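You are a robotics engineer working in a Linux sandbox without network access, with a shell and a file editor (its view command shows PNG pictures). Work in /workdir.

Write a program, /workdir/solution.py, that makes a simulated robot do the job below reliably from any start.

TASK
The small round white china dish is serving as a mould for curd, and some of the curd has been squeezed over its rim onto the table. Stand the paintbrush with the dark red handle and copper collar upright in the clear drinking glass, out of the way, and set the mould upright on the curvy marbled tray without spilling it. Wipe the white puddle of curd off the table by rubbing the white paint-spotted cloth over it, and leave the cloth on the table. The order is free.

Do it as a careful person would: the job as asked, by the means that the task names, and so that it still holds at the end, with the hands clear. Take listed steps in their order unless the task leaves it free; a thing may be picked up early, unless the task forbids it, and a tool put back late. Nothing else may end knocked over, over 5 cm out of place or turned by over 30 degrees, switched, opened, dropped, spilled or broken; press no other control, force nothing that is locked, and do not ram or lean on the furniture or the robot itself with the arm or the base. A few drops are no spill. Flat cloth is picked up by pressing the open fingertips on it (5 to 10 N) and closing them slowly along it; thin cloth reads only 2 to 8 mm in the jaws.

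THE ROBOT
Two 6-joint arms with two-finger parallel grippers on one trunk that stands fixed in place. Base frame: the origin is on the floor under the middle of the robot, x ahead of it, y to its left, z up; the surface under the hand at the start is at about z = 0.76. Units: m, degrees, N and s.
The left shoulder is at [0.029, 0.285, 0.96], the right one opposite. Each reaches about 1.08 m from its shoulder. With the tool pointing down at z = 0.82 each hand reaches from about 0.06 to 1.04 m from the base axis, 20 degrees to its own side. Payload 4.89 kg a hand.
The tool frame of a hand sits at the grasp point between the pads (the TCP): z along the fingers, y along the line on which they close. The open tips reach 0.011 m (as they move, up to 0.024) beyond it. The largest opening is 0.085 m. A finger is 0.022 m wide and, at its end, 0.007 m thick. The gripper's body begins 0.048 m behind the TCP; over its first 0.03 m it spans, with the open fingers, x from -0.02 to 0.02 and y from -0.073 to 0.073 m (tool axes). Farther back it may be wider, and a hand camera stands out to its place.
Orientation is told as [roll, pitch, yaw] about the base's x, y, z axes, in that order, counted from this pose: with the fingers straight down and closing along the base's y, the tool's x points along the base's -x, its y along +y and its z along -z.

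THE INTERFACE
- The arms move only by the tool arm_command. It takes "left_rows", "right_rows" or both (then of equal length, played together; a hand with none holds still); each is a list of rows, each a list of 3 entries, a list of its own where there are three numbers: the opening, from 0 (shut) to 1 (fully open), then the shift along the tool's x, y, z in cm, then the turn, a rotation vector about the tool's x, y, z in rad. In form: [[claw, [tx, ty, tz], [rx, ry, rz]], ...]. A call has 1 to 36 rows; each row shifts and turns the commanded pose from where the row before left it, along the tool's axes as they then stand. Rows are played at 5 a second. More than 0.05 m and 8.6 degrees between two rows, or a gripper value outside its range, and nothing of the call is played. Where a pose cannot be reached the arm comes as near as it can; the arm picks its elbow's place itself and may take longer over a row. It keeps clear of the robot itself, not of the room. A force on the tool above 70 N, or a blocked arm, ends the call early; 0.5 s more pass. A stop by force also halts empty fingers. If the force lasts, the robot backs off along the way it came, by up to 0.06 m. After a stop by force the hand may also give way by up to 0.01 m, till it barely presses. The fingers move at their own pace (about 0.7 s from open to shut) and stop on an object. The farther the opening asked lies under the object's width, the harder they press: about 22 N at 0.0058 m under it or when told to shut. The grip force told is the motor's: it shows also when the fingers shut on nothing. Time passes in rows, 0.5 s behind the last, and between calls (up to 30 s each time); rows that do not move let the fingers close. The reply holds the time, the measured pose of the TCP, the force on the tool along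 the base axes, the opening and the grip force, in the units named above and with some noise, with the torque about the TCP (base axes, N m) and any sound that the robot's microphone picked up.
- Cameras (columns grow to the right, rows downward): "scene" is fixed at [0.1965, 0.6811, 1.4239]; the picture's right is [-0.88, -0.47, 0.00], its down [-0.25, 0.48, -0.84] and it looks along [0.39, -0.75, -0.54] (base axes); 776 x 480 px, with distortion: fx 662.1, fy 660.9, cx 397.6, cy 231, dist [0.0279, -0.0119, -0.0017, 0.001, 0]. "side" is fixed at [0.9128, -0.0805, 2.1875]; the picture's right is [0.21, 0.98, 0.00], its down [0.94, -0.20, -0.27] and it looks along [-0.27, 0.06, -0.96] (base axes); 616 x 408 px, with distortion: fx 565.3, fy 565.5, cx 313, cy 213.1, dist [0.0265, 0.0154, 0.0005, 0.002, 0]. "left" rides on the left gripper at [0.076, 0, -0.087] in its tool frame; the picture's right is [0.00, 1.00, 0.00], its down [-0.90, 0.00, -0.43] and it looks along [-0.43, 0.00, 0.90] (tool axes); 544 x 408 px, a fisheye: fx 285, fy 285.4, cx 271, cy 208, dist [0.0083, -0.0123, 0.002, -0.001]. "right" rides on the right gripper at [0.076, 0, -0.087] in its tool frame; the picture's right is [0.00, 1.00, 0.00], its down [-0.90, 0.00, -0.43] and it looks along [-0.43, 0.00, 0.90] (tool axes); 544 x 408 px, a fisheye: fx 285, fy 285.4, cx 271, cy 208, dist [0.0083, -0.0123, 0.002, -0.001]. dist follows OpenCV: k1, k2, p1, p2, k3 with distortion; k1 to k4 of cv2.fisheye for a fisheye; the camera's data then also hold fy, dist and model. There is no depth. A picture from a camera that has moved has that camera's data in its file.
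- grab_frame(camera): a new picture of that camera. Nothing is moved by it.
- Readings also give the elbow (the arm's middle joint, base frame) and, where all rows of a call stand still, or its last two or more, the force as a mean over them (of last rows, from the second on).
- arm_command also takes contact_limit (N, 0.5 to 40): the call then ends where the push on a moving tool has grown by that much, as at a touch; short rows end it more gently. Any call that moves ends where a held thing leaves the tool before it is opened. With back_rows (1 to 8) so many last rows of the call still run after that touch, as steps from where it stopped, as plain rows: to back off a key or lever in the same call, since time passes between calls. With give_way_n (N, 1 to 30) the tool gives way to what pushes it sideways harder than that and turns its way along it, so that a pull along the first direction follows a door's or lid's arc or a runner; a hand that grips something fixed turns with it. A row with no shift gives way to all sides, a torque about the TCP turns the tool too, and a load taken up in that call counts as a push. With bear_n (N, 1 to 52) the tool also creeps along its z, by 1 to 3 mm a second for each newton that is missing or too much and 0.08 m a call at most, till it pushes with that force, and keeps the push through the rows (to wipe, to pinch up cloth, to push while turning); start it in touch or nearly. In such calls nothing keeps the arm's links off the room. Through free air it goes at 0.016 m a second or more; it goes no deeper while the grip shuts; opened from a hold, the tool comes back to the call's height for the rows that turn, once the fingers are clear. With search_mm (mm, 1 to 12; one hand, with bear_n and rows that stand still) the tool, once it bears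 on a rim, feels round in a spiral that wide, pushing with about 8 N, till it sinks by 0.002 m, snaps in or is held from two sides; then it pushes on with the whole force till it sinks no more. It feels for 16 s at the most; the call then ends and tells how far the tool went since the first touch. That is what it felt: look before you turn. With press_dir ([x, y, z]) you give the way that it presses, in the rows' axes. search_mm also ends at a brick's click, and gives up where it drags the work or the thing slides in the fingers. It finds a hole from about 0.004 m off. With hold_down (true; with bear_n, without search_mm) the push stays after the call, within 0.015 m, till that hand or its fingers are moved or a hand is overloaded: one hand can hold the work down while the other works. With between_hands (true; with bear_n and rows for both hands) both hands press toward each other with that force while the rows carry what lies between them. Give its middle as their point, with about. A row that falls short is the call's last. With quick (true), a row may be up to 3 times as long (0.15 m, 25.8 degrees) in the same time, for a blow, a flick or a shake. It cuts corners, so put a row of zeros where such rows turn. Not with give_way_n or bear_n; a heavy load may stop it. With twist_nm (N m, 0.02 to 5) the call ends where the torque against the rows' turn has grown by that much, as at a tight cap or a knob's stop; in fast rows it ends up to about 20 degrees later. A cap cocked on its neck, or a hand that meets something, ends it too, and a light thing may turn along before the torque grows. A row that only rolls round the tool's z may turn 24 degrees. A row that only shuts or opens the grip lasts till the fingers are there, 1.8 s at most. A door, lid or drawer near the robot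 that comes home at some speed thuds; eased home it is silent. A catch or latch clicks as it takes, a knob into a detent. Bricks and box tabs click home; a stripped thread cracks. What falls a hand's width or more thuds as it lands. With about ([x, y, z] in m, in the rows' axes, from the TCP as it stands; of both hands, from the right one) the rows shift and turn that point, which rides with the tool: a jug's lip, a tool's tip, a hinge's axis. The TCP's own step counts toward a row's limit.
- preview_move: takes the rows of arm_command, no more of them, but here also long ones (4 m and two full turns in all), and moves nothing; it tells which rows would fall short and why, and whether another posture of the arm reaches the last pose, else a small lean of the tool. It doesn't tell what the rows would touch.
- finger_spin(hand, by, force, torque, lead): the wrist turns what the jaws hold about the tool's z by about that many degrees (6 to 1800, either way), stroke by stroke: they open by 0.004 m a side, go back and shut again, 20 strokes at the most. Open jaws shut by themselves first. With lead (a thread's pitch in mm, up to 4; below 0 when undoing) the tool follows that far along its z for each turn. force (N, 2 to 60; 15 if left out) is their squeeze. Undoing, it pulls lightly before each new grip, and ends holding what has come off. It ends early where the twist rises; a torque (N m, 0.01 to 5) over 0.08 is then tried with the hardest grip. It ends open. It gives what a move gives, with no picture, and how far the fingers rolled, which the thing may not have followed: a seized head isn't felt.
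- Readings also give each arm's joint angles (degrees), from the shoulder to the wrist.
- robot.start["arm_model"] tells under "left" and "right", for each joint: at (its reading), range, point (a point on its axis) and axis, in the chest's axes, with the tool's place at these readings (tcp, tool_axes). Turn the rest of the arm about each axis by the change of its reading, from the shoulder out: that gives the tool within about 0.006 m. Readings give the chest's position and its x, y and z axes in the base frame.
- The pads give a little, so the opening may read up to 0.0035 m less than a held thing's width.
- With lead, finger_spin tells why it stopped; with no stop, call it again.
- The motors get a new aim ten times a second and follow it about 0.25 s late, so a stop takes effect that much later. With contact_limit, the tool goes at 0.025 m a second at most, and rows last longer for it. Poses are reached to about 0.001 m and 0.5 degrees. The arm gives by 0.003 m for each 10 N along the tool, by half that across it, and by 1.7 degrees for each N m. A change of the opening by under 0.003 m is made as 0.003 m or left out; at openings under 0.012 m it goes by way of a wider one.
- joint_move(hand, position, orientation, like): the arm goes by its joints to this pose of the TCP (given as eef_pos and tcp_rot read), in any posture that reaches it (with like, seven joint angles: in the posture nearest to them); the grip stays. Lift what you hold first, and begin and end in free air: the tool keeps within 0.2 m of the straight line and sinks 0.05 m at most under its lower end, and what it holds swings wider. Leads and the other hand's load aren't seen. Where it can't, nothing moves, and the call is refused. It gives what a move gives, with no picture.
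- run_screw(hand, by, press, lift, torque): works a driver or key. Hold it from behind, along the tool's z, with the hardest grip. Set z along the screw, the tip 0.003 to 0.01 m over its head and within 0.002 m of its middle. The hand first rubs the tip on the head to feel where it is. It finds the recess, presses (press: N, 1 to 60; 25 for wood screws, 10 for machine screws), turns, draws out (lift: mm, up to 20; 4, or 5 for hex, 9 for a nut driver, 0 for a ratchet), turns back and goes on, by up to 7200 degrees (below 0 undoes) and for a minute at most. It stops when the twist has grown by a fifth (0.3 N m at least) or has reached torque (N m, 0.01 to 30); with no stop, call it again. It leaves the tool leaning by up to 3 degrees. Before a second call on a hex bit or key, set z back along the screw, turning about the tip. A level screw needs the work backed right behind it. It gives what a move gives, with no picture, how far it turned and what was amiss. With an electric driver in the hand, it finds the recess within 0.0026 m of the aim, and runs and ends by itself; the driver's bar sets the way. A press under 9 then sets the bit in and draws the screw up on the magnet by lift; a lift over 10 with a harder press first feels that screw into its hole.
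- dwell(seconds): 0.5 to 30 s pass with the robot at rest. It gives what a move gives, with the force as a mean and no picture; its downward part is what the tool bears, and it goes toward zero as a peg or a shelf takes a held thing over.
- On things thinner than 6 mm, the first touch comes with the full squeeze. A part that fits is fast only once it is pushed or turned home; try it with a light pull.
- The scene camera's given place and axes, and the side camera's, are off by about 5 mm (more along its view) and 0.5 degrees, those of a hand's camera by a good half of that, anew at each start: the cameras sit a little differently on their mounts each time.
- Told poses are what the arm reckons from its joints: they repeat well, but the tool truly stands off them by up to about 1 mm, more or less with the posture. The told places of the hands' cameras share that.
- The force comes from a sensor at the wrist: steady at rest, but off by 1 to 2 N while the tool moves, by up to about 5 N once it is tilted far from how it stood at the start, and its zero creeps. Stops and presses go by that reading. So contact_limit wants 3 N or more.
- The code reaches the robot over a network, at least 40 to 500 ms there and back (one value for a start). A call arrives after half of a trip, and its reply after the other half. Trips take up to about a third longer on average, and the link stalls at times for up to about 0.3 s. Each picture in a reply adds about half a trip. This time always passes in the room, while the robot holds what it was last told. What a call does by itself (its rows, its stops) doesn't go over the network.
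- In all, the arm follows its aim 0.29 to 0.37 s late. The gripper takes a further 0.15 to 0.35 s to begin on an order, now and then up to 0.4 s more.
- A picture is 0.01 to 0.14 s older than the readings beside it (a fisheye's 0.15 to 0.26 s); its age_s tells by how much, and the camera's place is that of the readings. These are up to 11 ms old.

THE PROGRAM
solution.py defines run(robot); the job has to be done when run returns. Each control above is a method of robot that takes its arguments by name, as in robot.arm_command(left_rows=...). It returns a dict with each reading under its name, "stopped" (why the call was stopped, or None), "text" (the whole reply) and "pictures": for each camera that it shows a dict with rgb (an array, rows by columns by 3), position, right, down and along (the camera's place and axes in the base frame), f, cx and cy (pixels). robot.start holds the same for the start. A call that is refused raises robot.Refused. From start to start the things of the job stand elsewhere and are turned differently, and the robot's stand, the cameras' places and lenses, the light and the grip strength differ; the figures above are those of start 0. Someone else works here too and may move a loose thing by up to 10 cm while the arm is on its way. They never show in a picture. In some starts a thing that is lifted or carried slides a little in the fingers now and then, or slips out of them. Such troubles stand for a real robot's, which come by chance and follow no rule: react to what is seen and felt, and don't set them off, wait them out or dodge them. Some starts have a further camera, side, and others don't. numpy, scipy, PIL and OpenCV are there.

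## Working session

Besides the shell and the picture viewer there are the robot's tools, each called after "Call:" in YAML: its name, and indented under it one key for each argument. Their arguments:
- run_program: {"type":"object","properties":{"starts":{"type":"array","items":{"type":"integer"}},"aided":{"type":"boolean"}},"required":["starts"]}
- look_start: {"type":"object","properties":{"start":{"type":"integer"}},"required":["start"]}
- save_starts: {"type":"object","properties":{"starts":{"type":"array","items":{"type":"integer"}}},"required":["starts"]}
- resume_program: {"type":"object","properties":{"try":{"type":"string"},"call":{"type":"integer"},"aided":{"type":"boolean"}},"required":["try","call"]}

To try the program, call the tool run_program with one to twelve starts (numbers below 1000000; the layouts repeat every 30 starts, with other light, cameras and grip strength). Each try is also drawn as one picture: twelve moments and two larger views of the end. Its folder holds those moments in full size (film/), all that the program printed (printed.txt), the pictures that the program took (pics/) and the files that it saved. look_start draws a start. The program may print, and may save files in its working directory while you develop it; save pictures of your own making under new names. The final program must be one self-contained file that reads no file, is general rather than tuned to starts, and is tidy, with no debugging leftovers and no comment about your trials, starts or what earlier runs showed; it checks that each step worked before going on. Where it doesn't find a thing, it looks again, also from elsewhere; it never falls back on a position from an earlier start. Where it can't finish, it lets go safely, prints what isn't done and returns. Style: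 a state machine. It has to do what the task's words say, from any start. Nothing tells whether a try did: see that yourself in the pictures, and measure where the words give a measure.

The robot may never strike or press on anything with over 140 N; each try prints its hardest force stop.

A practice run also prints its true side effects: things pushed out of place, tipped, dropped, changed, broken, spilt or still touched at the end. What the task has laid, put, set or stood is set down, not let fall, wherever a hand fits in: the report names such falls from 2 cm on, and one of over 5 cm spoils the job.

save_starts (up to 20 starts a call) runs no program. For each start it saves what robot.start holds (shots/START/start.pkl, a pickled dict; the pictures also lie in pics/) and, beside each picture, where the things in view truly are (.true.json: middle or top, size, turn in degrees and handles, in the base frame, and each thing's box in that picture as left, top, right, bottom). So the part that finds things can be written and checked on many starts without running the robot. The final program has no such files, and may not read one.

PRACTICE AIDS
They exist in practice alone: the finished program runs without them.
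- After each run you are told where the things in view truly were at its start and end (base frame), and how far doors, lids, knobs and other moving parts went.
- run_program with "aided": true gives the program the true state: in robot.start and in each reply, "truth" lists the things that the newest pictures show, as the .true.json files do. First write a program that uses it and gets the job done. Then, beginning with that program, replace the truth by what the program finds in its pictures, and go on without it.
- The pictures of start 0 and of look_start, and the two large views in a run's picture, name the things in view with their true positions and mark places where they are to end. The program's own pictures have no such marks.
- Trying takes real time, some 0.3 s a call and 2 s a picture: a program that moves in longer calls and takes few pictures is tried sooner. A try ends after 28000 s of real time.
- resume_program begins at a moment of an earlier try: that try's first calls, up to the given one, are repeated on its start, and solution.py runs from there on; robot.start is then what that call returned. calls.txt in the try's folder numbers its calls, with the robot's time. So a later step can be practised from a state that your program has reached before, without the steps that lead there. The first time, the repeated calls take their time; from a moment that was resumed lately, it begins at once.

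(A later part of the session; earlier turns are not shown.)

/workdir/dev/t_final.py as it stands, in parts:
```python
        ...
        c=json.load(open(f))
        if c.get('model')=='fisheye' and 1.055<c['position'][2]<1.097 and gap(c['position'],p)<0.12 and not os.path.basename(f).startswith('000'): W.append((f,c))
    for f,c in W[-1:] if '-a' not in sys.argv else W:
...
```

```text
truly, at the end (base frame, m): dark red round brush middle [0.693, -0.302, 0.86], turned -114.0 degrees; water glass middle [0.682, -0.334, 0.806], turned 80.0 degrees; china mixing dish middle [0.756, 0.116, 0.778], turned -35.0 degrees; marbled tray middle [0.801, 0.116, 0.77], turned -90.0 degrees; blotting cloth middle [0.603, -0.077, 0.772], its own corners [[0.585, -0.002, 0.763], [0.557, -0.125, 0.763], [0.655, -0.136, 0.765], [0.632, -0.016, 0.763]], 43% lying open; white table top [0.725, 0.3, 0.76], turned -90.0 degrees; pink peony candle middle [0.84, 0.108, 0.793], turned -70.0 degrees; black round brush middle [0.755, 0.244, 0.774], turned -57.0 degrees; pad cover middle [0.804, 0.294, 0.768], turned to -0.0 degrees (shut 0.0, open 184.0); begun flower painting middle [0.799, 0.297, 0.769], its own corners [[0.728, 0.375, 0.769], [0.701, 0.26, 0.769], [0.871, 0.219, 0.769], [0.898, 0.335, 0.769]], 100% lying open; green watercolour pad middle [0.804, 0.294, 0.764], turned -100.0 degrees; palette lid middle [0.663, 0.286, 0.762], turned to 180.0 degrees (shut 0.0, open 180.0); violet paint pan middle [0.575, 0.205, 0.766], turned -101.0 degrees; rose paint pan middle [0.582, 0.243, 0.766], turned -101.0 degrees; scarlet paint pan middle [0.59, 0.281, 0.766], turned -101.0 degrees; lamp black paint pan middle [0.537, 0.212, 0.766], turned -101.0 degrees
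truly, parts that move: brush tuft turns from 0 (shut) to 75 (open) degrees: 0 at the start, 0 to 0 on the way, 0 at the end; pad cover turns from 0 (shut) to 184 (open) degrees: -0 at the start, -0 to -0 on the way, -0 at the end; brush tuft turns from 0 (shut) to 75 (open) degrees: 0.6 at the start, 0.6 to 0.6 on the way, 0.6 at the end; brush tuft turns from 0 (shut) to 75 (open) degrees: 0 at the start, 0 to 0 on the way, 0 at the end; palette lid turns from 0 (shut) to 180 (open) degrees: 180 at the start, 180 to 180 on the way, 180 at the end; clip jaw turns from -4 (shut) to 24 (open) degrees: -1.8 at the start, -1.8 to -1.8 on the way, -1.8 at the end; brush tuft turns from 0 (shut) to 75 (open) degrees: 0.2 at the start, 0.2 to 0.2 on the way, 0.2 at the end; water mister trigger turns from 0 (shut) to 20 (open) degrees: -0 at the start, -0 to -0 on the way, -0 at the end

start 130: the program ran to its end; ended at 382 s after 156 calls; force stops 0; side effects: none; picture: runs/024_start130/film.png
truly, at the start (base frame, m): dark red round brush middle [0.846, 0.162, 0.782], turned -2.0 degrees; water glass middle [0.867, -0.115, 0.806], turned -93.0 degrees; china mixing dish middle [0.407, -0.338, 0.773], turned -77.0 degrees; marbled tray middle [0.901, 0.166, 0.77], turned -90.0 degrees; blotting cloth middle [0.688, -0.037, 0.763], its own corners [[0.596, 0.042, 0.763], [0.608, -0.125, 0.763], [0.775, -0.114, 0.766], [0.763, 0.052, 0.763]], 100% lying open; white table top [0.825, 0.35, 0.76], turned -90.0 degrees; brush tuft middle [0.932, -0.36, 0.919], turned to 0.0 degrees (shut 0.0, open 75.0); lamp black paint pan middle [0.637, 0.262, 0.766], turned -101.0 degrees; violet paint pan middle [0.675, 0.255, 0.766], turned -101.0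 degrees; blue grey paint pan middle [0.644, 0.3, 0.766], turned -101.0 degrees; rose paint pan middle [0.682, 0.293, 0.766], turned -101.0 degrees; burnt sienna paint pan middle [0.651, 0.338, 0.766], turned -101.0 degrees; long-haired rigger brush middle [0.926, -0.293, 0.837], turned 95.0 degrees; scarlet paint pan middle [0.69, 0.331, 0.766], turned -101.0 degrees
truly, at the end (base frame, m): dark red round brush middle [0.881, -0.084, 0.86], turned -116.0 degrees; water glass middle [0.867, -0.115, 0.806], turned -93.0 degrees; china mixing dish middle [0.857, 0.166, 0.778], turned -2.0 degrees; marbled tray middle [0.901, 0.166, 0.77], turned -90.0 degrees; blotting cloth middle [0.697, -0.033, 0.772], its own corners [[0.67, 0.034, 0.763], [0.641, -0.09, 0.763], [0.756, -0.089, 0.765], [0.728, 0.029, 0.763]], 45% lying open; white table top [0.825, 0.35, 0.76], turned -90.0 degrees; brush tuft middle [0.887, -0.072, 0.954], turned to -0.0 degrees (shut 0.0, open 75.0); pink peony candle middle [0.94, 0.158, 0.793], turned -70.0 degrees; black round brush middle [0.855, 0.294, 0.774], turned -57.0 degrees; pad cover middle [0.904, 0.344, 0.768], turned to -0.0 degrees (shut 0.0, open 184.0); begun flower painting middle [0.9, 0.347, 0.769], its own corners [[0.828, 0.425, 0.769], [0.801, 0.309, 0.769], [0.971, 0.269, 0.769], [0.998, 0.385, 0.769]], 100% lying open; green watercolour pad middle [0.904, 0.344, 0.764], turned -100.0 degrees; violet paint pan middle [0.675, 0.255, 0.766], turned -101.0 degrees; palette lid middle [0.763, 0.336, 0.762], turned to 180.0 degrees (shut 0.0, open 180.0); rose paint pan middle [0.682, 0.293, 0.766], turned -101.0 degrees; scarlet paint pan middle [0.69, 0.331, 0.766], turned -101.0 degrees
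truly, parts that move: brush tuft turns from 0 (shut) to 75 (open) degrees: 0 at the start, 0 to 0.6 on the way, -0 at the end; palette lid turns from 0 (shut) to 180 (open) degrees: 180 at the start, 180 to 180 on the way, 180 at the end; pad cover turns from 0 (shut) to 184 (open) degrees: -0 at the start, -0 to -0 on the way, -0 at the end; brush tuft turns from 0 (shut) to 75 (open) degrees: 0.2 at the start, 0.2 to 0.2 on the way, 0.2 at the end; brush tuft turns from 0 (shut) to 75 (open) degrees: 0 at the start, 0 to 0 on the way, 0 at the end; brush tuft turns from 0 (shut) to 75 (open) degrees: 0.6 at the start, 0.6 to 0.6 on the way, 0.6 at the end; brush tuft turns from 0 (shut) to 75 (open) degrees: -0 at the start, -0 to -0 on the way, -0 at the end

start 131: the program ran to its end; ended at 400 s after 157 calls; force stops 0; side effects: none; picture: runs/024_start131/film.png
truly, at the start (base frame, m): dark red round brush middle [0.846, 0.162, 0.782], turned -2.0 degrees; water glass middle [0.819, -0.249, 0.806], turned 77.0 degrees; china mixing dish middle [0.401, -0.181, 0.773], turned 80.0 degrees; marbled tray middle [0.901, 0.166, 0.77], turned -90.0 degrees; blotting cloth middle [0.688, -0.037, 0.763], its own corners [[0.596, 0.042, 0.763], [0.608, -0.125, 0.763], [0.775, -0.114, 0.766], [0.763, 0.052, 0.763]], 100% lying open; white table top [0.825, 0.35, 0.76], turned -90.0 degrees; lamp black paint pan middle [0.637, 0.262, 0.766], turned -101.0 degrees; violet paint pan middle [0.675, 0.255, 0.766], turned -101.0 degrees; blue grey paint pan middle [0.644, 0.3, 0.766], turned -101.0 degrees; rose paint pan middle [0.682, 0.293, 0.766], turned -101.0 degrees; burnt sienna paint pan middle [0.651, 0.338, 0.766], turned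 -101.0 degrees; scarlet paint pan middle [0.69, 0.331, 0.766], turned -101.0 degrees; folding palette middle [0.674, 0.353, 0.766], turned -101.0 degrees; sap green paint pan middle [0.658, 0.376, 0.766], turned -101.0 degrees; orange paint pan middle [0.697, 0.368, 0.766], turned -101.0 degrees; turquoise paint pan middle [0.666, 0.414, 0.766], turned -101.0 degrees
truly, at the end (base frame, m): dark red round brush middle [0.833, -0.216, 0.86], turned -114.0 degrees; water glass middle [0.819, -0.247, 0.806], turned 75.0 degrees; china mixing dish middle [0.855, 0.166, 0.778], turned 156.0 degrees; marbled tray middle [0.901, 0.166, 0.77], turned -90.0 degrees; blotting cloth middle [0.675, -0.026, 0.774], its own corners [[0.684, 0.043, 0.763], [0.63, -0.067, 0.763], [0.696, -0.1, 0.765], [0.717, 0.013, 0.762]], 38% lying open; white table top [0.825, 0.35, 0.76], turned -90.0 degrees; pink peony candle middle [0.94, 0.158, 0.793], turned -70.0 degrees; black round brush middle [0.855, 0.294, 0.774], turned -57.0 degrees; pad cover middle [0.904, 0.344, 0.768], turned to -0.0 degrees (shut 0.0, open 184.0); begun flower painting middle [0.9, 0.347, 0.769], its own corners [[0.828, 0.425, 0.769], [0.801, 0.309, 0.769], [0.971, 0.269, 0.769], [0.998, 0.385, 0.769]], 100% lying open; green watercolour pad middle [0.904, 0.344, 0.764], turned -100.0 degrees; violet paint pan middle [0.675, 0.255, 0.766], turned -101.0 degrees; palette lid middle [0.763, 0.336, 0.762], turned to 180.0 degrees (shut 0.0, open 180.0); rose paint pan middle [0.682, 0.293, 0.766], turned -101.0 degrees; scarlet paint pan middle [0.69, 0.331, 0.766], turned -101.0 degrees; lamp black paint pan middle [0.637, 0.262, 0.766], turned -101.0 degrees
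truly, parts that move: palette lid turns from 0 (shut) to 180 (open) degrees: 180 at the start, 180 to 180 on the way, 180 at the end; pad cover turns from 0 (shut) to 184 (open) degrees: -0 at the start, -0 to -0 on the way, -0 at the end; brush tuft turns from 0 (shut) to 75 (open) degrees: 0 at the start, 0 to 0 on the way, -0 at the end; brush tuft turns from 0 (shut) to 75 (open) degrees: 0.6 at the start, 0.6 to 0.6 on the way, 0.6 at the end; brush tuft turns from 0 (shut) to 75 (open) degrees: 0.2 at the start, 0.2 to 0.2 on the way, 0.2 at the end; brush tuft turns from 0 (shut) to 75 (open) degrees: 0 at the start, 0 to 0 on the way, 0 at the end; water mister trigger turns from 0 (shut) to 20 (open) degrees: -0 at the start, -0 to -0 on the way, -0 at the end; brush tuft turns from 0 (shut) to 75 (open) degrees: -0 at the start, -0 to -0 on the way, -0 at the end
```

```bash
cd /workdir && python3 dev/t_final.py '024_*' && cat runs/024_*/printed.txt | head; python3 - <<'E'
import cv2,glob,sys
sys.path.insert(0,'/workdir/dev')
import numpy as np
ims=[]
for d in sorted(glob.glob('/workdir/runs/024_*')):
    im=cv2.imread(sorted(glob.glob(d+'/film/*.png'))[-1]); im=cv2.resize(im,(480,300),interpolation=cv2.INTER_AREA)
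    cv2.putText(im,d.split('start')[1],(5,20),0,0.7,(0,255,255),2); ims.append(im)
cv2.imwrite('/workdir/view/m2.png',np.vstack([np.hstack(ims[i:i+4]) for i in range(0,12,4)]))
E
```

```text
(no output)
```

View /workdir/view/m.png

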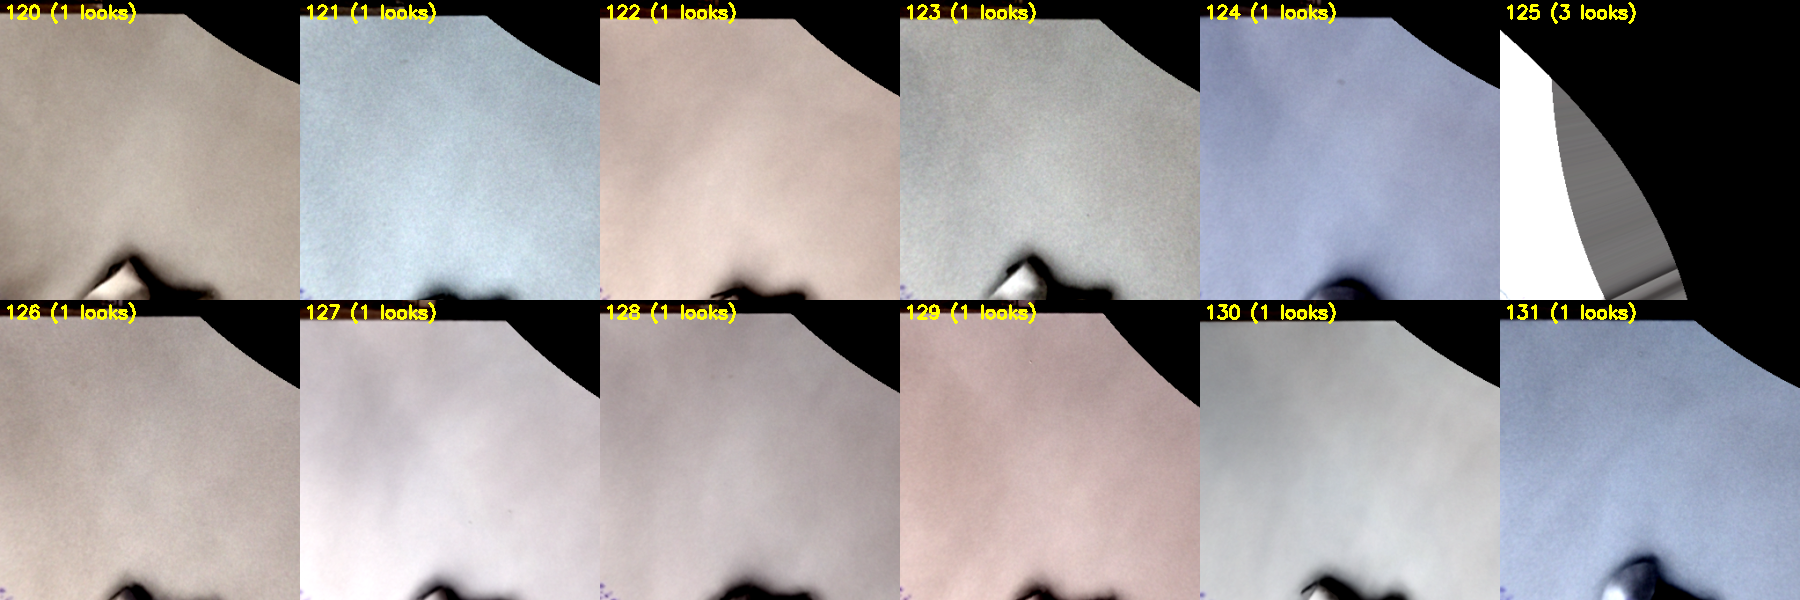

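View /workdir/view/m2.png

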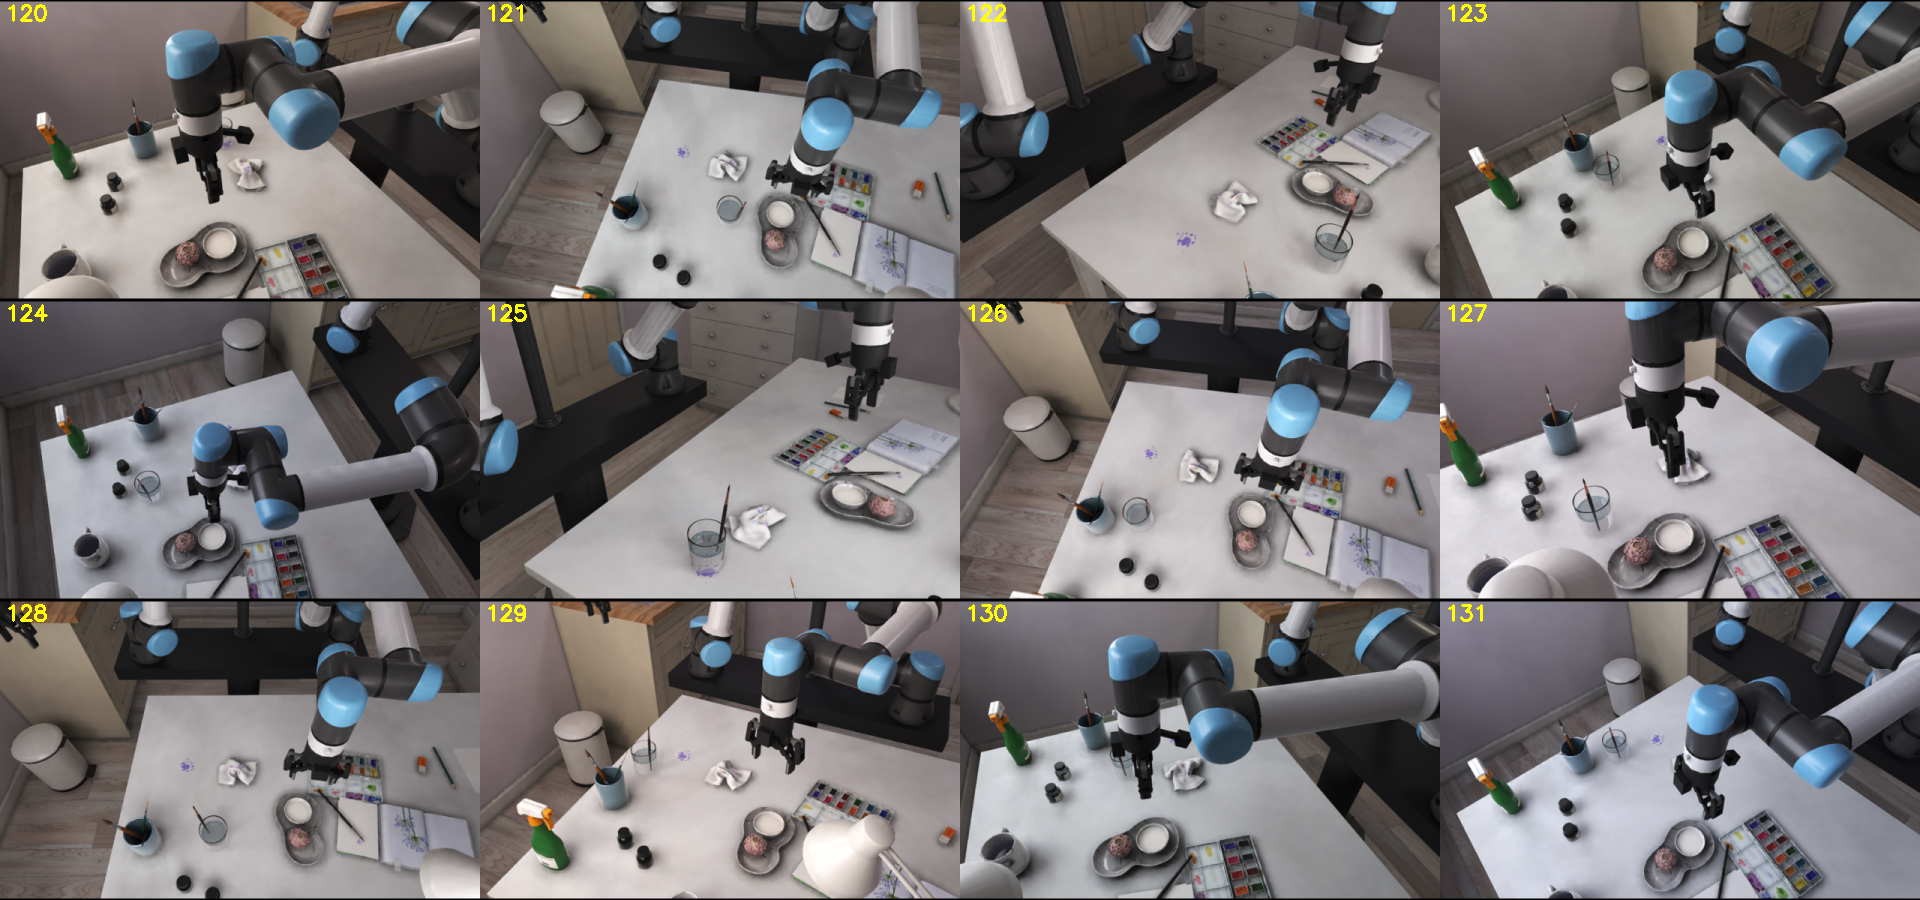

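```bash
cd /workdir && sed -i "s/and gap(c\['position'\],p)<0.12 and/and gap(c['position'],p)<0.12 and c['along'][2]<-0.85 and/" dev/t_final.py && python3 dev/t_final.py '024_start125' && cp view/m.png view/a.png && cmp solution.py dev/final_v1.py; python3 -c "
import random; random.seed(5); print([30*random.randrange(100,33000)+l for l in range(12,30)])"
```

```text
[505212, 707893, 60014, 918465, 492646, 104957, 311388, 225589, 733970, 925221, 487792, 751613, 203484, 493225, 28796, 429117, 805468, 552509]
```

View /workdir/view/a.png

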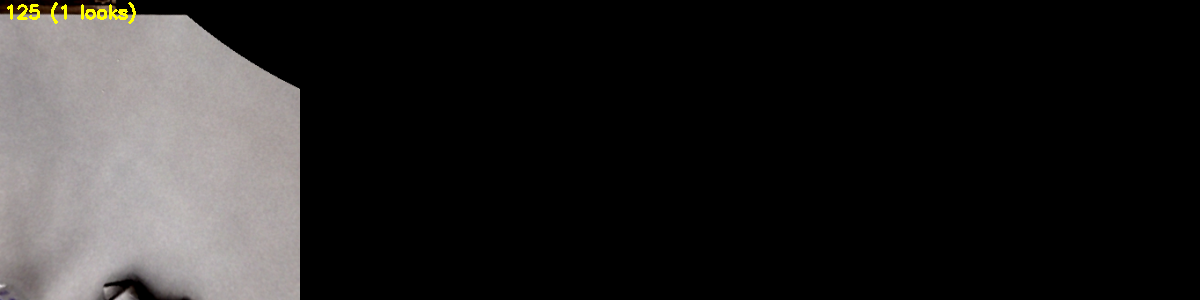

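Call:
run_program:
  starts: [505212,707893,60014,918465,492646,104957,311388,225589,733970,925221,487792,751613]

```text
start 505212: the program ran to its end; ended at 385 s after 158 calls; force stops 0; side effects: none; picture: runs/025_start505212/film.png
truly, at the start (base frame, m): dark red round brush middle [0.796, 0.162, 0.782], turned -2.0 degrees; water glass middle [0.792, -0.107, 0.806], turned -74.0 degrees; china mixing dish middle [0.589, -0.305, 0.773], turned -109.0 degrees; marbled tray middle [0.851, 0.166, 0.77], turned -90.0 degrees; blotting cloth middle [0.638, -0.037, 0.763], its own corners [[0.546, 0.042, 0.763], [0.558, -0.125, 0.763], [0.725, -0.114, 0.766], [0.713, 0.052, 0.763]], 100% lying open; white table top [0.775, 0.35, 0.76], turned -90.0 degrees; brush tuft middle [0.882, -0.36, 0.919], turned to 0.0 degrees (shut 0.0, open 75.0); long-haired rigger brush middle [0.876, -0.293, 0.837], turned 95.0 degrees; fat wash brush middle [0.892, -0.309, 0.84], turned -153.0 degrees; fine detail brush middle [0.9, -0.284, 0.837], turned -41.0 degrees; lamp black paint pan middle [0.587, 0.262, 0.766], turned -101.0 degrees; violet paint pan middle [0.625, 0.255, 0.766], turned -101.0 degrees; brush pot middle [0.89, -0.295, 0.812], turned -90.0 degrees; blue grey paint pan middle [0.594, 0.3, 0.766], turned -101.0 degrees; rose paint pan middle [0.632, 0.293, 0.766], turned -101.0 degrees
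truly, at the end (base frame, m): dark red round brush middle [0.81, -0.075, 0.86], turned -119.0 degrees; water glass middle [0.793, -0.105, 0.806], turned -73.0 degrees; china mixing dish middle [0.806, 0.168, 0.778], turned -107.0 degrees; marbled tray middle [0.851, 0.166, 0.77], turned -90.0 degrees; blotting cloth middle [0.626, -0.034, 0.771], its own corners [[0.626, 0.036, 0.763], [0.552, -0.084, 0.764], [0.676, -0.101, 0.765], [0.679, 0.026, 0.763]], 52% lying open; white table top [0.775, 0.35, 0.76], turned -90.0 degrees; brush tuft middle [0.815, -0.062, 0.953], turned to -0.0 degrees (shut 0.0, open 75.0); pink peony candle middle [0.89, 0.158, 0.793], turned -70.0 degrees; black round brush middle [0.805, 0.294, 0.774], turned -57.0 degrees; pad cover middle [0.854, 0.344, 0.768], turned to -0.0 degrees (shut 0.0, open 184.0); begun flower painting middle [0.85, 0.347, 0.769], its own corners [[0.778, 0.425, 0.769], [0.751, 0.309, 0.769], [0.921, 0.269, 0.769], [0.948, 0.385, 0.769]], 100% lying open; green watercolour pad middle [0.854, 0.344, 0.764], turned -100.0 degrees; palette lid middle [0.713, 0.336, 0.762], turned to 180.0 degrees (shut 0.0, open 180.0); violet paint pan middle [0.625, 0.255, 0.766], turned -101.0 degrees; rose paint pan middle [0.632, 0.293, 0.766], turned -101.0 degrees; scarlet paint pan middle [0.64, 0.331, 0.766], turned -101.0 degrees
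truly, parts that move: brush tuft turns from 0 (shut) to 75 (open) degrees: 0 at the start, 0 to 0 on the way, -0 at the end; brush tuft turns from 0 (shut) to 75 (open) degrees: 0 at the start, 0 to 0 on the way, 0 at the end; brush tuft turns from 0 (shut) to 75 (open) degrees: 0 at the start, 0 to 0 on the way, 0 at the end; pad cover turns from 0 (shut) to 184 (open) degrees: -0 at the start, -0 to -0 on the way, -0 at the end; palette lid turns from 0 (shut) to 180 (open) degrees: 180 at the start, 180 to 180 on the way, 180 at the end; brush tuft turns from 0 (shut) to 75 (open) degrees: 0.6 at the start, 0.6 to 0.6 on the way, 0.6 at the end; brush tuft turns from 0 (shut) to 75 (open) degrees: -0 at the start, -0 to -0 on the way, -0 at the end; brush tuft turns from 0 (shut) to 75 (open) degrees: -0 at the start, -0 to -0 on the way, -0 at the end

start 707893: the program ran to its end; ended at 408 s after 158 calls; force stops 0; side effects: none; picture: runs/025_start707893/film.png
truly, at the start (base frame, m): dark red round brush middle [0.846, 0.162, 0.782], turned -2.0 degrees; water glass middle [0.89, -0.083, 0.806], turned -85.0 degrees; china mixing dish middle [0.578, -0.286, 0.773], turned 112.0 degrees; marbled tray middle [0.901, 0.166, 0.77], turned -90.0 degrees; blotting cloth middle [0.688, -0.037, 0.763], its own corners [[0.596, 0.042, 0.763], [0.608, -0.125, 0.763], [0.775, -0.114, 0.766], [0.763, 0.052, 0.763]], 100% lying open; white table top [0.825, 0.35, 0.76], turned -90.0 degrees; lamp black paint pan middle [0.637, 0.262, 0.766], turned -101.0 degrees; blue grey paint pan middle [0.644, 0.3, 0.766], turned -101.0 degrees; violet paint pan middle [0.675, 0.255, 0.766], turned -101.0 degrees; brush tuft middle [0.879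, -0.267, 0.915], turned to 0.6 degrees (shut 0.0, open 75.0); burnt sienna paint pan middle [0.651, 0.338, 0.766], turned -101.0 degrees; rose paint pan middle [0.682, 0.293, 0.766], turned -101.0 degrees; scarlet paint pan middle [0.69, 0.331, 0.766], turned -101.0 degrees; sap green paint pan middle [0.658, 0.376, 0.766], turned -101.0 degrees; folding palette middle [0.674, 0.353, 0.766], turned -101.0 degrees; orange paint pan middle [0.697, 0.368, 0.766], turned -101.0 degrees
truly, at the end (base frame, m): dark red round brush middle [0.903, -0.051, 0.86], turned -122.0 degrees; water glass middle [0.89, -0.083, 0.806], turned -86.0 degrees; china mixing dish middle [0.856, 0.168, 0.778], turned 110.0 degrees; marbled tray middle [0.901, 0.166, 0.77], turned -90.0 degrees; blotting cloth middle [0.687, -0.026, 0.773], its own corners [[0.678, 0.049, 0.763], [0.639, -0.079, 0.763], [0.737, -0.087, 0.765], [0.722, 0.033, 0.763]], 44% lying open; white table top [0.825, 0.35, 0.76], turned -90.0 degrees; brush tuft middle [0.909, -0.039, 0.954], turned to -0.0 degrees (shut 0.0, open 75.0); pink peony candle middle [0.94, 0.158, 0.793], turned -70.0 degrees; black round brush middle [0.855, 0.294, 0.774], turned -57.0 degrees; pad cover middle [0.904, 0.344, 0.768], turned to -0.0 degrees (shut 0.0, open 184.0); begun flower painting middle [0.9, 0.347, 0.769], its own corners [[0.828, 0.425, 0.769], [0.801, 0.309, 0.769], [0.971, 0.269, 0.769], [0.998, 0.385, 0.769]], 100% lying open; green watercolour pad middle [0.904, 0.344, 0.764], turned -100.0 degrees; palette lid middle [0.763, 0.336, 0.762], turned to 180.0 degrees (shut 0.0, open 180.0); violet paint pan middle [0.675, 0.255, 0.766], turned -101.0 degrees; rose paint pan middle [0.682, 0.293, 0.766], turned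 -101.0 degrees; scarlet paint pan middle [0.69, 0.331, 0.766], turned -101.0 degrees
truly, parts that move: brush tuft turns from 0 (shut) to 75 (open) degrees: 0.6 at the start, 0 to 0.6 on the way, -0 at the end; brush tuft turns from 0 (shut) to 75 (open) degrees: 0.6 at the start, 0.6 to 0.6 on the way, 0.6 at the end; brush tuft turns from 0 (shut) to 75 (open) degrees: 0 at the start, 0 to 0 on the way, 0 at the end; palette lid turns from 0 (shut) to 180 (open) degrees: 180 at the start, 180 to 180 on the way, 180 at the end; pad cover turns from 0 (shut) to 184 (open) degrees: -0 at the start, -0 to -0 on the way, -0 at the end; brush tuft turns from 0 (shut) to 75 (open) degrees: 0.2 at the start, 0.2 to 0.2 on the way, 0.2 at the end; brush tuft turns from 0 (shut) to 75 (open) degrees: -0 at the start, -0 to -0 on the way, -0 at the end

start 60014: the program ran to its end; ended at 360 s after 156 calls; force stops 0; side effects: none; picture: runs/025_start60014/film.png
truly, at the start (base frame, m): dark red round brush middle [0.796, 0.212, 0.782], turned -2.0 degrees; water glass middle [0.684, -0.169, 0.806], turned -171.0 degrees; china mixing dish middle [0.396, -0.263, 0.773], turned -1.0 degrees; marbled tray middle [0.851, 0.216, 0.77], turned -90.0 degrees; blotting cloth middle [0.638, 0.013, 0.763], its own corners [[0.546, 0.092, 0.763], [0.558, -0.075, 0.763], [0.725, -0.064, 0.766], [0.713, 0.102, 0.763]], 100% lying open; white table top [0.775, 0.4, 0.76], turned -90.0 degrees; lamp black paint pan middle [0.587, 0.312, 0.766], turned -101.0 degrees; blue grey paint pan middle [0.594, 0.35, 0.766], turned -101.0 degrees; violet paint pan middle [0.625, 0.305, 0.766], turned -101.0 degrees; rose paint pan middle [0.632, 0.343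, 0.766], turned -101.0 degrees; burnt sienna paint pan middle [0.601, 0.388, 0.766], turned -101.0 degrees; brush tuft middle [0.829, -0.217, 0.915], turned to 0.6 degrees (shut 0.0, open 75.0); scarlet paint pan middle [0.64, 0.381, 0.766], turned -101.0 degrees; folding palette middle [0.624, 0.403, 0.766], turned -101.0 degrees; sap green paint pan middle [0.609, 0.426, 0.766], turned -101.0 degrees; orange paint pan middle [0.647, 0.418, 0.766], turned -101.0 degrees
truly, at the end (base frame, m): dark red round brush middle [0.704, -0.14, 0.86], turned -127.0 degrees; water glass middle [0.684, -0.168, 0.806], turned -173.0 degrees; china mixing dish middle [0.804, 0.216, 0.778], turned 79.0 degrees; marbled tray middle [0.851, 0.216, 0.77], turned -90.0 degrees; blotting cloth middle [0.646, 0.023, 0.775], its own corners [[0.62, 0.094, 0.763], [0.609, -0.007, 0.762], [0.689, -0.039, 0.765], [0.673, 0.082, 0.763]], 38% lying open; white table top [0.775, 0.4, 0.76], turned -90.0 degrees; pink peony candle middle [0.89, 0.208, 0.793], turned -70.0 degrees; black round brush middle [0.805, 0.344, 0.774], turned -57.0 degrees; pad cover middle [0.854, 0.394, 0.768], turned to -0.0 degrees (shut 0.0, open 184.0); begun flower painting middle [0.85, 0.397, 0.769], its own corners [[0.778, 0.475, 0.769], [0.751, 0.359, 0.769], [0.921, 0.319, 0.769], [0.948, 0.435, 0.769]], 100% lying open; green watercolour pad middle [0.854, 0.394, 0.764], turned -100.0 degrees; palette lid middle [0.713, 0.386, 0.762], turned to 180.0 degrees (shut 0.0, open 180.0); violet paint pan middle [0.625, 0.305, 0.766], turned -101.0 degrees; rose paint pan middle [0.632, 0.343, 0.766], turned -101.0 degrees; scarlet paint pan middle [0.64, 0.381, 0.766], turned -101.0 degrees; lamp black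 paint pan middle [0.587, 0.312, 0.766], turned -101.0 degrees
truly, parts that move: brush tuft turns from 0 (shut) to 75 (open) degrees: 0.6 at the start, 0 to 0.6 on the way, 0.6 at the end; brush tuft turns from 0 (shut) to 75 (open) degrees: 0.6 at the start, 0.6 to 0.6 on the way, 0.6 at the end; brush tuft turns from 0 (shut) to 75 (open) degrees: 0 at the start, 0 to 0 on the way, 0 at the end; water mister trigger turns from 0 (shut) to 20 (open) degrees: -0 at the start, -0 to -0 on the way, -0 at the end; pad cover turns from 0 (shut) to 184 (open) degrees: -0 at the start, -0 to -0 on the way, -0 at the end; palette lid turns from 0 (shut) to 180 (open) degrees: 180 at the start, 180 to 180 on the way, 180 at the end; brush tuft turns from 0 (shut) to 75 (open) degrees: -0 at the start, -0 to -0 on the way, -0 at the end

start 918465: the program ran to its end; ended at 374 s after 156 calls; force stops 0; side effects: none; picture: runs/025_start918465/film.png
truly, at the start (base frame, m): dark red round brush middle [0.746, 0.162, 0.782], turned -2.0 degrees; water glass middle [0.828, 0.0, 0.806], turned 102.0 degrees; china mixing dish middle [0.347, -0.174, 0.773], turned 54.0 degrees; marbled tray middle [0.801, 0.166, 0.77], turned -90.0 degrees; blotting cloth middle [0.588, -0.037, 0.763], its own corners [[0.496, 0.042, 0.763], [0.508, -0.125, 0.763], [0.675, -0.114, 0.766], [0.663, 0.052, 0.763]], 100% lying open; white table top [0.725, 0.35, 0.76], turned -90.0 degrees; brush tuft middle [0.779, -0.267, 0.915], turned to 0.6 degrees (shut 0.0, open 75.0); lamp black paint pan middle [0.537, 0.262, 0.766], turned -101.0 degrees; violet paint pan middle [0.575, 0.255, 0.766], turned -101.0 degrees; blue grey paint pan middle [0.544, 0.3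, 0.766], turned -101.0 degrees; brush tuft middle [0.832, -0.36, 0.919], turned to 0.0 degrees (shut 0.0, open 75.0); rose paint pan middle [0.582, 0.293, 0.766], turned -101.0 degrees; burnt sienna paint pan middle [0.551, 0.338, 0.766], turned -101.0 degrees; scarlet paint pan middle [0.59, 0.331, 0.766], turned -101.0 degrees; folding palette middle [0.574, 0.353, 0.766], turned -101.0 degrees; sap green paint pan middle [0.558, 0.376, 0.766], turned -101.0 degrees
truly, at the end (base frame, m): dark red round brush middle [0.839, 0.033, 0.86], turned -112.0 degrees; water glass middle [0.828, 0.001, 0.806], turned 102.0 degrees; china mixing dish middle [0.754, 0.167, 0.778], turned 132.0 degrees; marbled tray middle [0.801, 0.166, 0.77], turned -90.0 degrees; blotting cloth middle [0.597, -0.033, 0.771], its own corners [[0.583, 0.044, 0.763], [0.548, -0.101, 0.763], [0.655, -0.089, 0.765], [0.635, 0.025, 0.763]], 48% lying open; white table top [0.725, 0.35, 0.76], turned -90.0 degrees; brush tuft middle [0.844, 0.045, 0.954], turned to -0.0 degrees (shut 0.0, open 75.0); pink peony candle middle [0.84, 0.158, 0.793], turned -70.0 degrees; black round brush middle [0.755, 0.294, 0.774], turned -57.0 degrees; pad cover middle [0.804, 0.344, 0.768], turned to -0.0 degrees (shut 0.0, open 184.0); begun flower painting middle [0.8, 0.347, 0.769], its own corners [[0.728, 0.425, 0.769], [0.701, 0.309, 0.769], [0.871, 0.269, 0.769], [0.898, 0.385, 0.769]], 100% lying open; green watercolour pad middle [0.804, 0.344, 0.764], turned -100.0 degrees; palette lid middle [0.663, 0.336, 0.762], turned to 180.0 degrees (shut 0.0, open 180.0); violet paint pan middle [0.575, 0.255, 0.766], turned -101.0 degrees; rose paint pan middle [0.582, 0.293, 0.766], turned -101.0 degrees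; scarlet paint pan middle [0.59, 0.331, 0.766], turned -101.0 degrees
truly, parts that move: brush tuft turns from 0 (shut) to 75 (open) degrees: 0.6 at the start, 0.6 to 0.6 on the way, 0.6 at the end; brush tuft turns from 0 (shut) to 75 (open) degrees: 0 at the start, 0 to 0 on the way, 0 at the end; brush tuft turns from 0 (shut) to 75 (open) degrees: 0.6 at the start, 0 to 0.6 on the way, -0 at the end; water mister trigger turns from 0 (shut) to 20 (open) degrees: -0 at the start, -0 to -0 on the way, -0 at the end; pad cover turns from 0 (shut) to 184 (open) degrees: -0 at the start, -0 to -0 on the way, -0 at the end; palette lid turns from 0 (shut) to 180 (open) degrees: 180 at the start, 180 to 180 on the way, 180 at the end; brush tuft turns from 0 (shut) to 75 (open) degrees: -0 at the start, -0 to -0 on the way, -0 at the end

start 492646: the program ran to its end; ended at 391 s after 157 calls; force stops 0; side effects: none; picture: runs/025_start492646/film.png
truly, at the start (base frame, m): dark red round brush middle [0.796, 0.162, 0.782], turned -2.0 degrees; water glass middle [0.89, -0.195, 0.806], turned 81.0 degrees; china mixing dish middle [0.509, -0.321, 0.773], turned -46.0 degrees; marbled tray middle [0.851, 0.166, 0.77], turned -90.0 degrees; blotting cloth middle [0.638, -0.037, 0.763], its own corners [[0.546, 0.042, 0.763], [0.558, -0.125, 0.763], [0.725, -0.114, 0.766], [0.713, 0.052, 0.763]], 100% lying open; white table top [0.775, 0.35, 0.76], turned -90.0 degrees; lamp black paint pan middle [0.587, 0.262, 0.766], turned -101.0 degrees; violet paint pan middle [0.625, 0.255, 0.766], turned -101.0 degrees; blue grey paint pan middle [0.594, 0.3, 0.766], turned -101.0 degrees; rose paint pan middle [0.632, 0.293, 0.766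], turned -101.0 degrees; burnt sienna paint pan middle [0.601, 0.338, 0.766], turned -101.0 degrees; scarlet paint pan middle [0.64, 0.331, 0.766], turned -101.0 degrees; folding palette middle [0.624, 0.353, 0.766], turned -101.0 degrees; sap green paint pan middle [0.608, 0.376, 0.766], turned -101.0 degrees; brush tuft middle [0.882, -0.36, 0.919], turned to 0.0 degrees (shut 0.0, open 75.0); orange paint pan middle [0.647, 0.368, 0.766], turned -101.0 degrees
truly, at the end (base frame, m): dark red round brush middle [0.896, -0.16, 0.86], turned -98.0 degrees; water glass middle [0.89, -0.194, 0.806], turned 80.0 degrees; china mixing dish middle [0.806, 0.166, 0.778], turned -7.0 degrees; marbled tray middle [0.851, 0.166, 0.77], turned -90.0 degrees; blotting cloth middle [0.65, -0.031, 0.774], its own corners [[0.623, 0.037, 0.763], [0.607, -0.077, 0.763], [0.701, -0.09, 0.765], [0.66, 0.032, 0.763]], 40% lying open; white table top [0.775, 0.35, 0.76], turned -90.0 degrees; pink peony candle middle [0.89, 0.158, 0.793], turned -70.0 degrees; black round brush middle [0.805, 0.294, 0.774], turned -57.0 degrees; pad cover middle [0.854, 0.344, 0.768], turned to -0.0 degrees (shut 0.0, open 184.0); begun flower painting middle [0.85, 0.347, 0.769], its own corners [[0.778, 0.425, 0.769], [0.751, 0.309, 0.769], [0.921, 0.269, 0.769], [0.948, 0.385, 0.769]], 100% lying open; green watercolour pad middle [0.854, 0.344, 0.764], turned -100.0 degrees; brush tuft middle [0.896, -0.147, 0.954], turned to -0.0 degrees (shut 0.0, open 75.0); palette lid middle [0.713, 0.336, 0.762], turned to 180.0 degrees (shut 0.0, open 180.0); violet paint pan middle [0.625, 0.255, 0.766], turned -101.0 degrees; rose paint pan middle [0.632, 0.293, 0.766], turned -101.0 degrees; scarlet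 paint pan middle [0.64, 0.331, 0.766], turned -101.0 degrees
truly, parts that move: brush tuft turns from 0 (shut) to 75 (open) degrees: 0 at the start, 0 to 0.2 on the way, -0 at the end; palette lid turns from 0 (shut) to 180 (open) degrees: 180 at the start, 180 to 180 on the way, 180 at the end; pad cover turns from 0 (shut) to 184 (open) degrees: -0 at the start, -0 to -0 on the way, -0 at the end; brush tuft turns from 0 (shut) to 75 (open) degrees: 0.6 at the start, 0.6 to 0.6 on the way, 0.6 at the end; brush tuft turns from 0 (shut) to 75 (open) degrees: 0 at the start, 0 to 0 on the way, 0 at the end; brush tuft turns from 0 (shut) to 75 (open) degrees: 0.2 at the start, 0.2 to 0.2 on the way, 0.2 at the end; water mister trigger turns from 0 (shut) to 20 (open) degrees: -0 at the start, -0 to -0 on the way, -0 at the end; brush tuft turns from 0 (shut) to 75 (open) degrees: -0 at the start, -0 to -0 on the way, -0 at the end

start 104957: the program ran to its end; ended at 477 s after 201 calls; force stops 0; side effects: none; picture: runs/025_start104957/film.png
truly, at the start (base frame, m): dark red round brush middle [0.796, 0.162, 0.782], turned -2.0 degrees; water glass middle [0.883, -0.108, 0.806], turned -81.0 degrees; china mixing dish middle [0.312, -0.098, 0.773], turned 0.0 degrees; marbled tray middle [0.851, 0.166, 0.77], turned -90.0 degrees; blotting cloth middle [0.638, -0.037, 0.763], its own corners [[0.546, 0.042, 0.763], [0.558, -0.125, 0.763], [0.725, -0.114, 0.766], [0.713, 0.052, 0.763]], 100% lying open; white table top [0.775, 0.35, 0.76], turned -90.0 degrees; brush tuft middle [0.829, -0.267, 0.915], turned to 0.6 degrees (shut 0.0, open 75.0); lamp black paint pan middle [0.587, 0.262, 0.766], turned -101.0 degrees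; violet paint pan middle [0.625, 0.255, 0.766], turned -101.0 degrees; blue grey paint pan middle [0.594, 0.3, 0.766], turned -101.0 degrees; rose paint pan middle [0.632, 0.293, 0.766], turned -101.0 degrees; brush tuft middle [0.882, -0.36, 0.919], turned to 0.0 degrees (shut 0.0, open 75.0); burnt sienna paint pan middle [0.601, 0.338, 0.766], turned -101.0 degrees; long-haired rigger brush middle [0.876, -0.293, 0.837], turned 95.0 degrees; scarlet paint pan middle [0.64, 0.331, 0.766], turned -101.0 degrees; folding palette middle [0.624, 0.353, 0.766], turned -101.0 degrees
truly, at the end (base frame, m): dark red round brush middle [0.866, -0.14, 0.86], turned -115.0 degrees; water glass middle [0.882, -0.111, 0.806], turned -83.0 degrees; china mixing dish middle [0.804, 0.165, 0.778], turned 78.0 degrees; marbled tray middle [0.851, 0.166, 0.77], turned -90.0 degrees; blotting cloth middle [0.64, -0.033, 0.771], its own corners [[0.632, 0.037, 0.763], [0.587, -0.084, 0.763], [0.667, -0.115, 0.765], [0.665, 0.035, 0.763]], 50% lying open; white table top [0.775, 0.35, 0.76], turned -90.0 degrees; pink peony candle middle [0.89, 0.158, 0.793], turned -70.0 degrees; black round brush middle [0.805, 0.294, 0.774], turned -57.0 degrees; brush tuft middle [0.861, -0.152, 0.954], turned to 0.0 degrees (shut 0.0, open 75.0); violet paint pan middle [0.625, 0.255, 0.766], turned -101.0 degrees; rose paint pan middle [0.632, 0.293, 0.766], turned -101.0 degrees; lamp black paint pan middle [0.587, 0.262, 0.766], turned -101.0 degrees; palette lid middle [0.713, 0.336, 0.762], turned to 180.0 degrees (shut 0.0, open 180.0); scarlet paint pan middle [0.64, 0.331, 0.766], turned -101.0 degrees; blue grey paint pan middle [0.594, 0.3, 0.766], turned -101.0 degrees; pad cover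 middle [0.854, 0.344, 0.768], turned to -0.0 degrees (shut 0.0, open 184.0)
truly, parts that move: brush tuft turns from 0 (shut) to 75 (open) degrees: 0.6 at the start, 0.6 to 0.6 on the way, 0.6 at the end; brush tuft turns from 0 (shut) to 75 (open) degrees: 0 at the start, 0 to 0 on the way, 0 at the end; water mister trigger turns from 0 (shut) to 20 (open) degrees: -0 at the start, -0 to -0 on the way, -0 at the end; pad cover turns from 0 (shut) to 184 (open) degrees: -0 at the start, -0 to -0 on the way, -0 at the end; palette lid turns from 0 (shut) to 180 (open) degrees: 180 at the start, 180 to 180 on the way, 180 at the end; brush tuft turns from 0 (shut) to 75 (open) degrees: 0 at the start, 0 to 0.6 on the way, 0 at the end; brush tuft turns from 0 (shut) to 75 (open) degrees: 0.2 at the start, 0.2 to 0.2 on the way, 0.2 at the end; brush tuft turns from 0 (shut) to 75 (open) degrees: 0 at the start, 0 to 0 on the way, 0 at the end
Setback: the cloth is not where it was

start 311388: the program ran to its end; ended at 431 s after 189 calls; force stops 0; side effects: none; picture: runs/025_start311388/film.png
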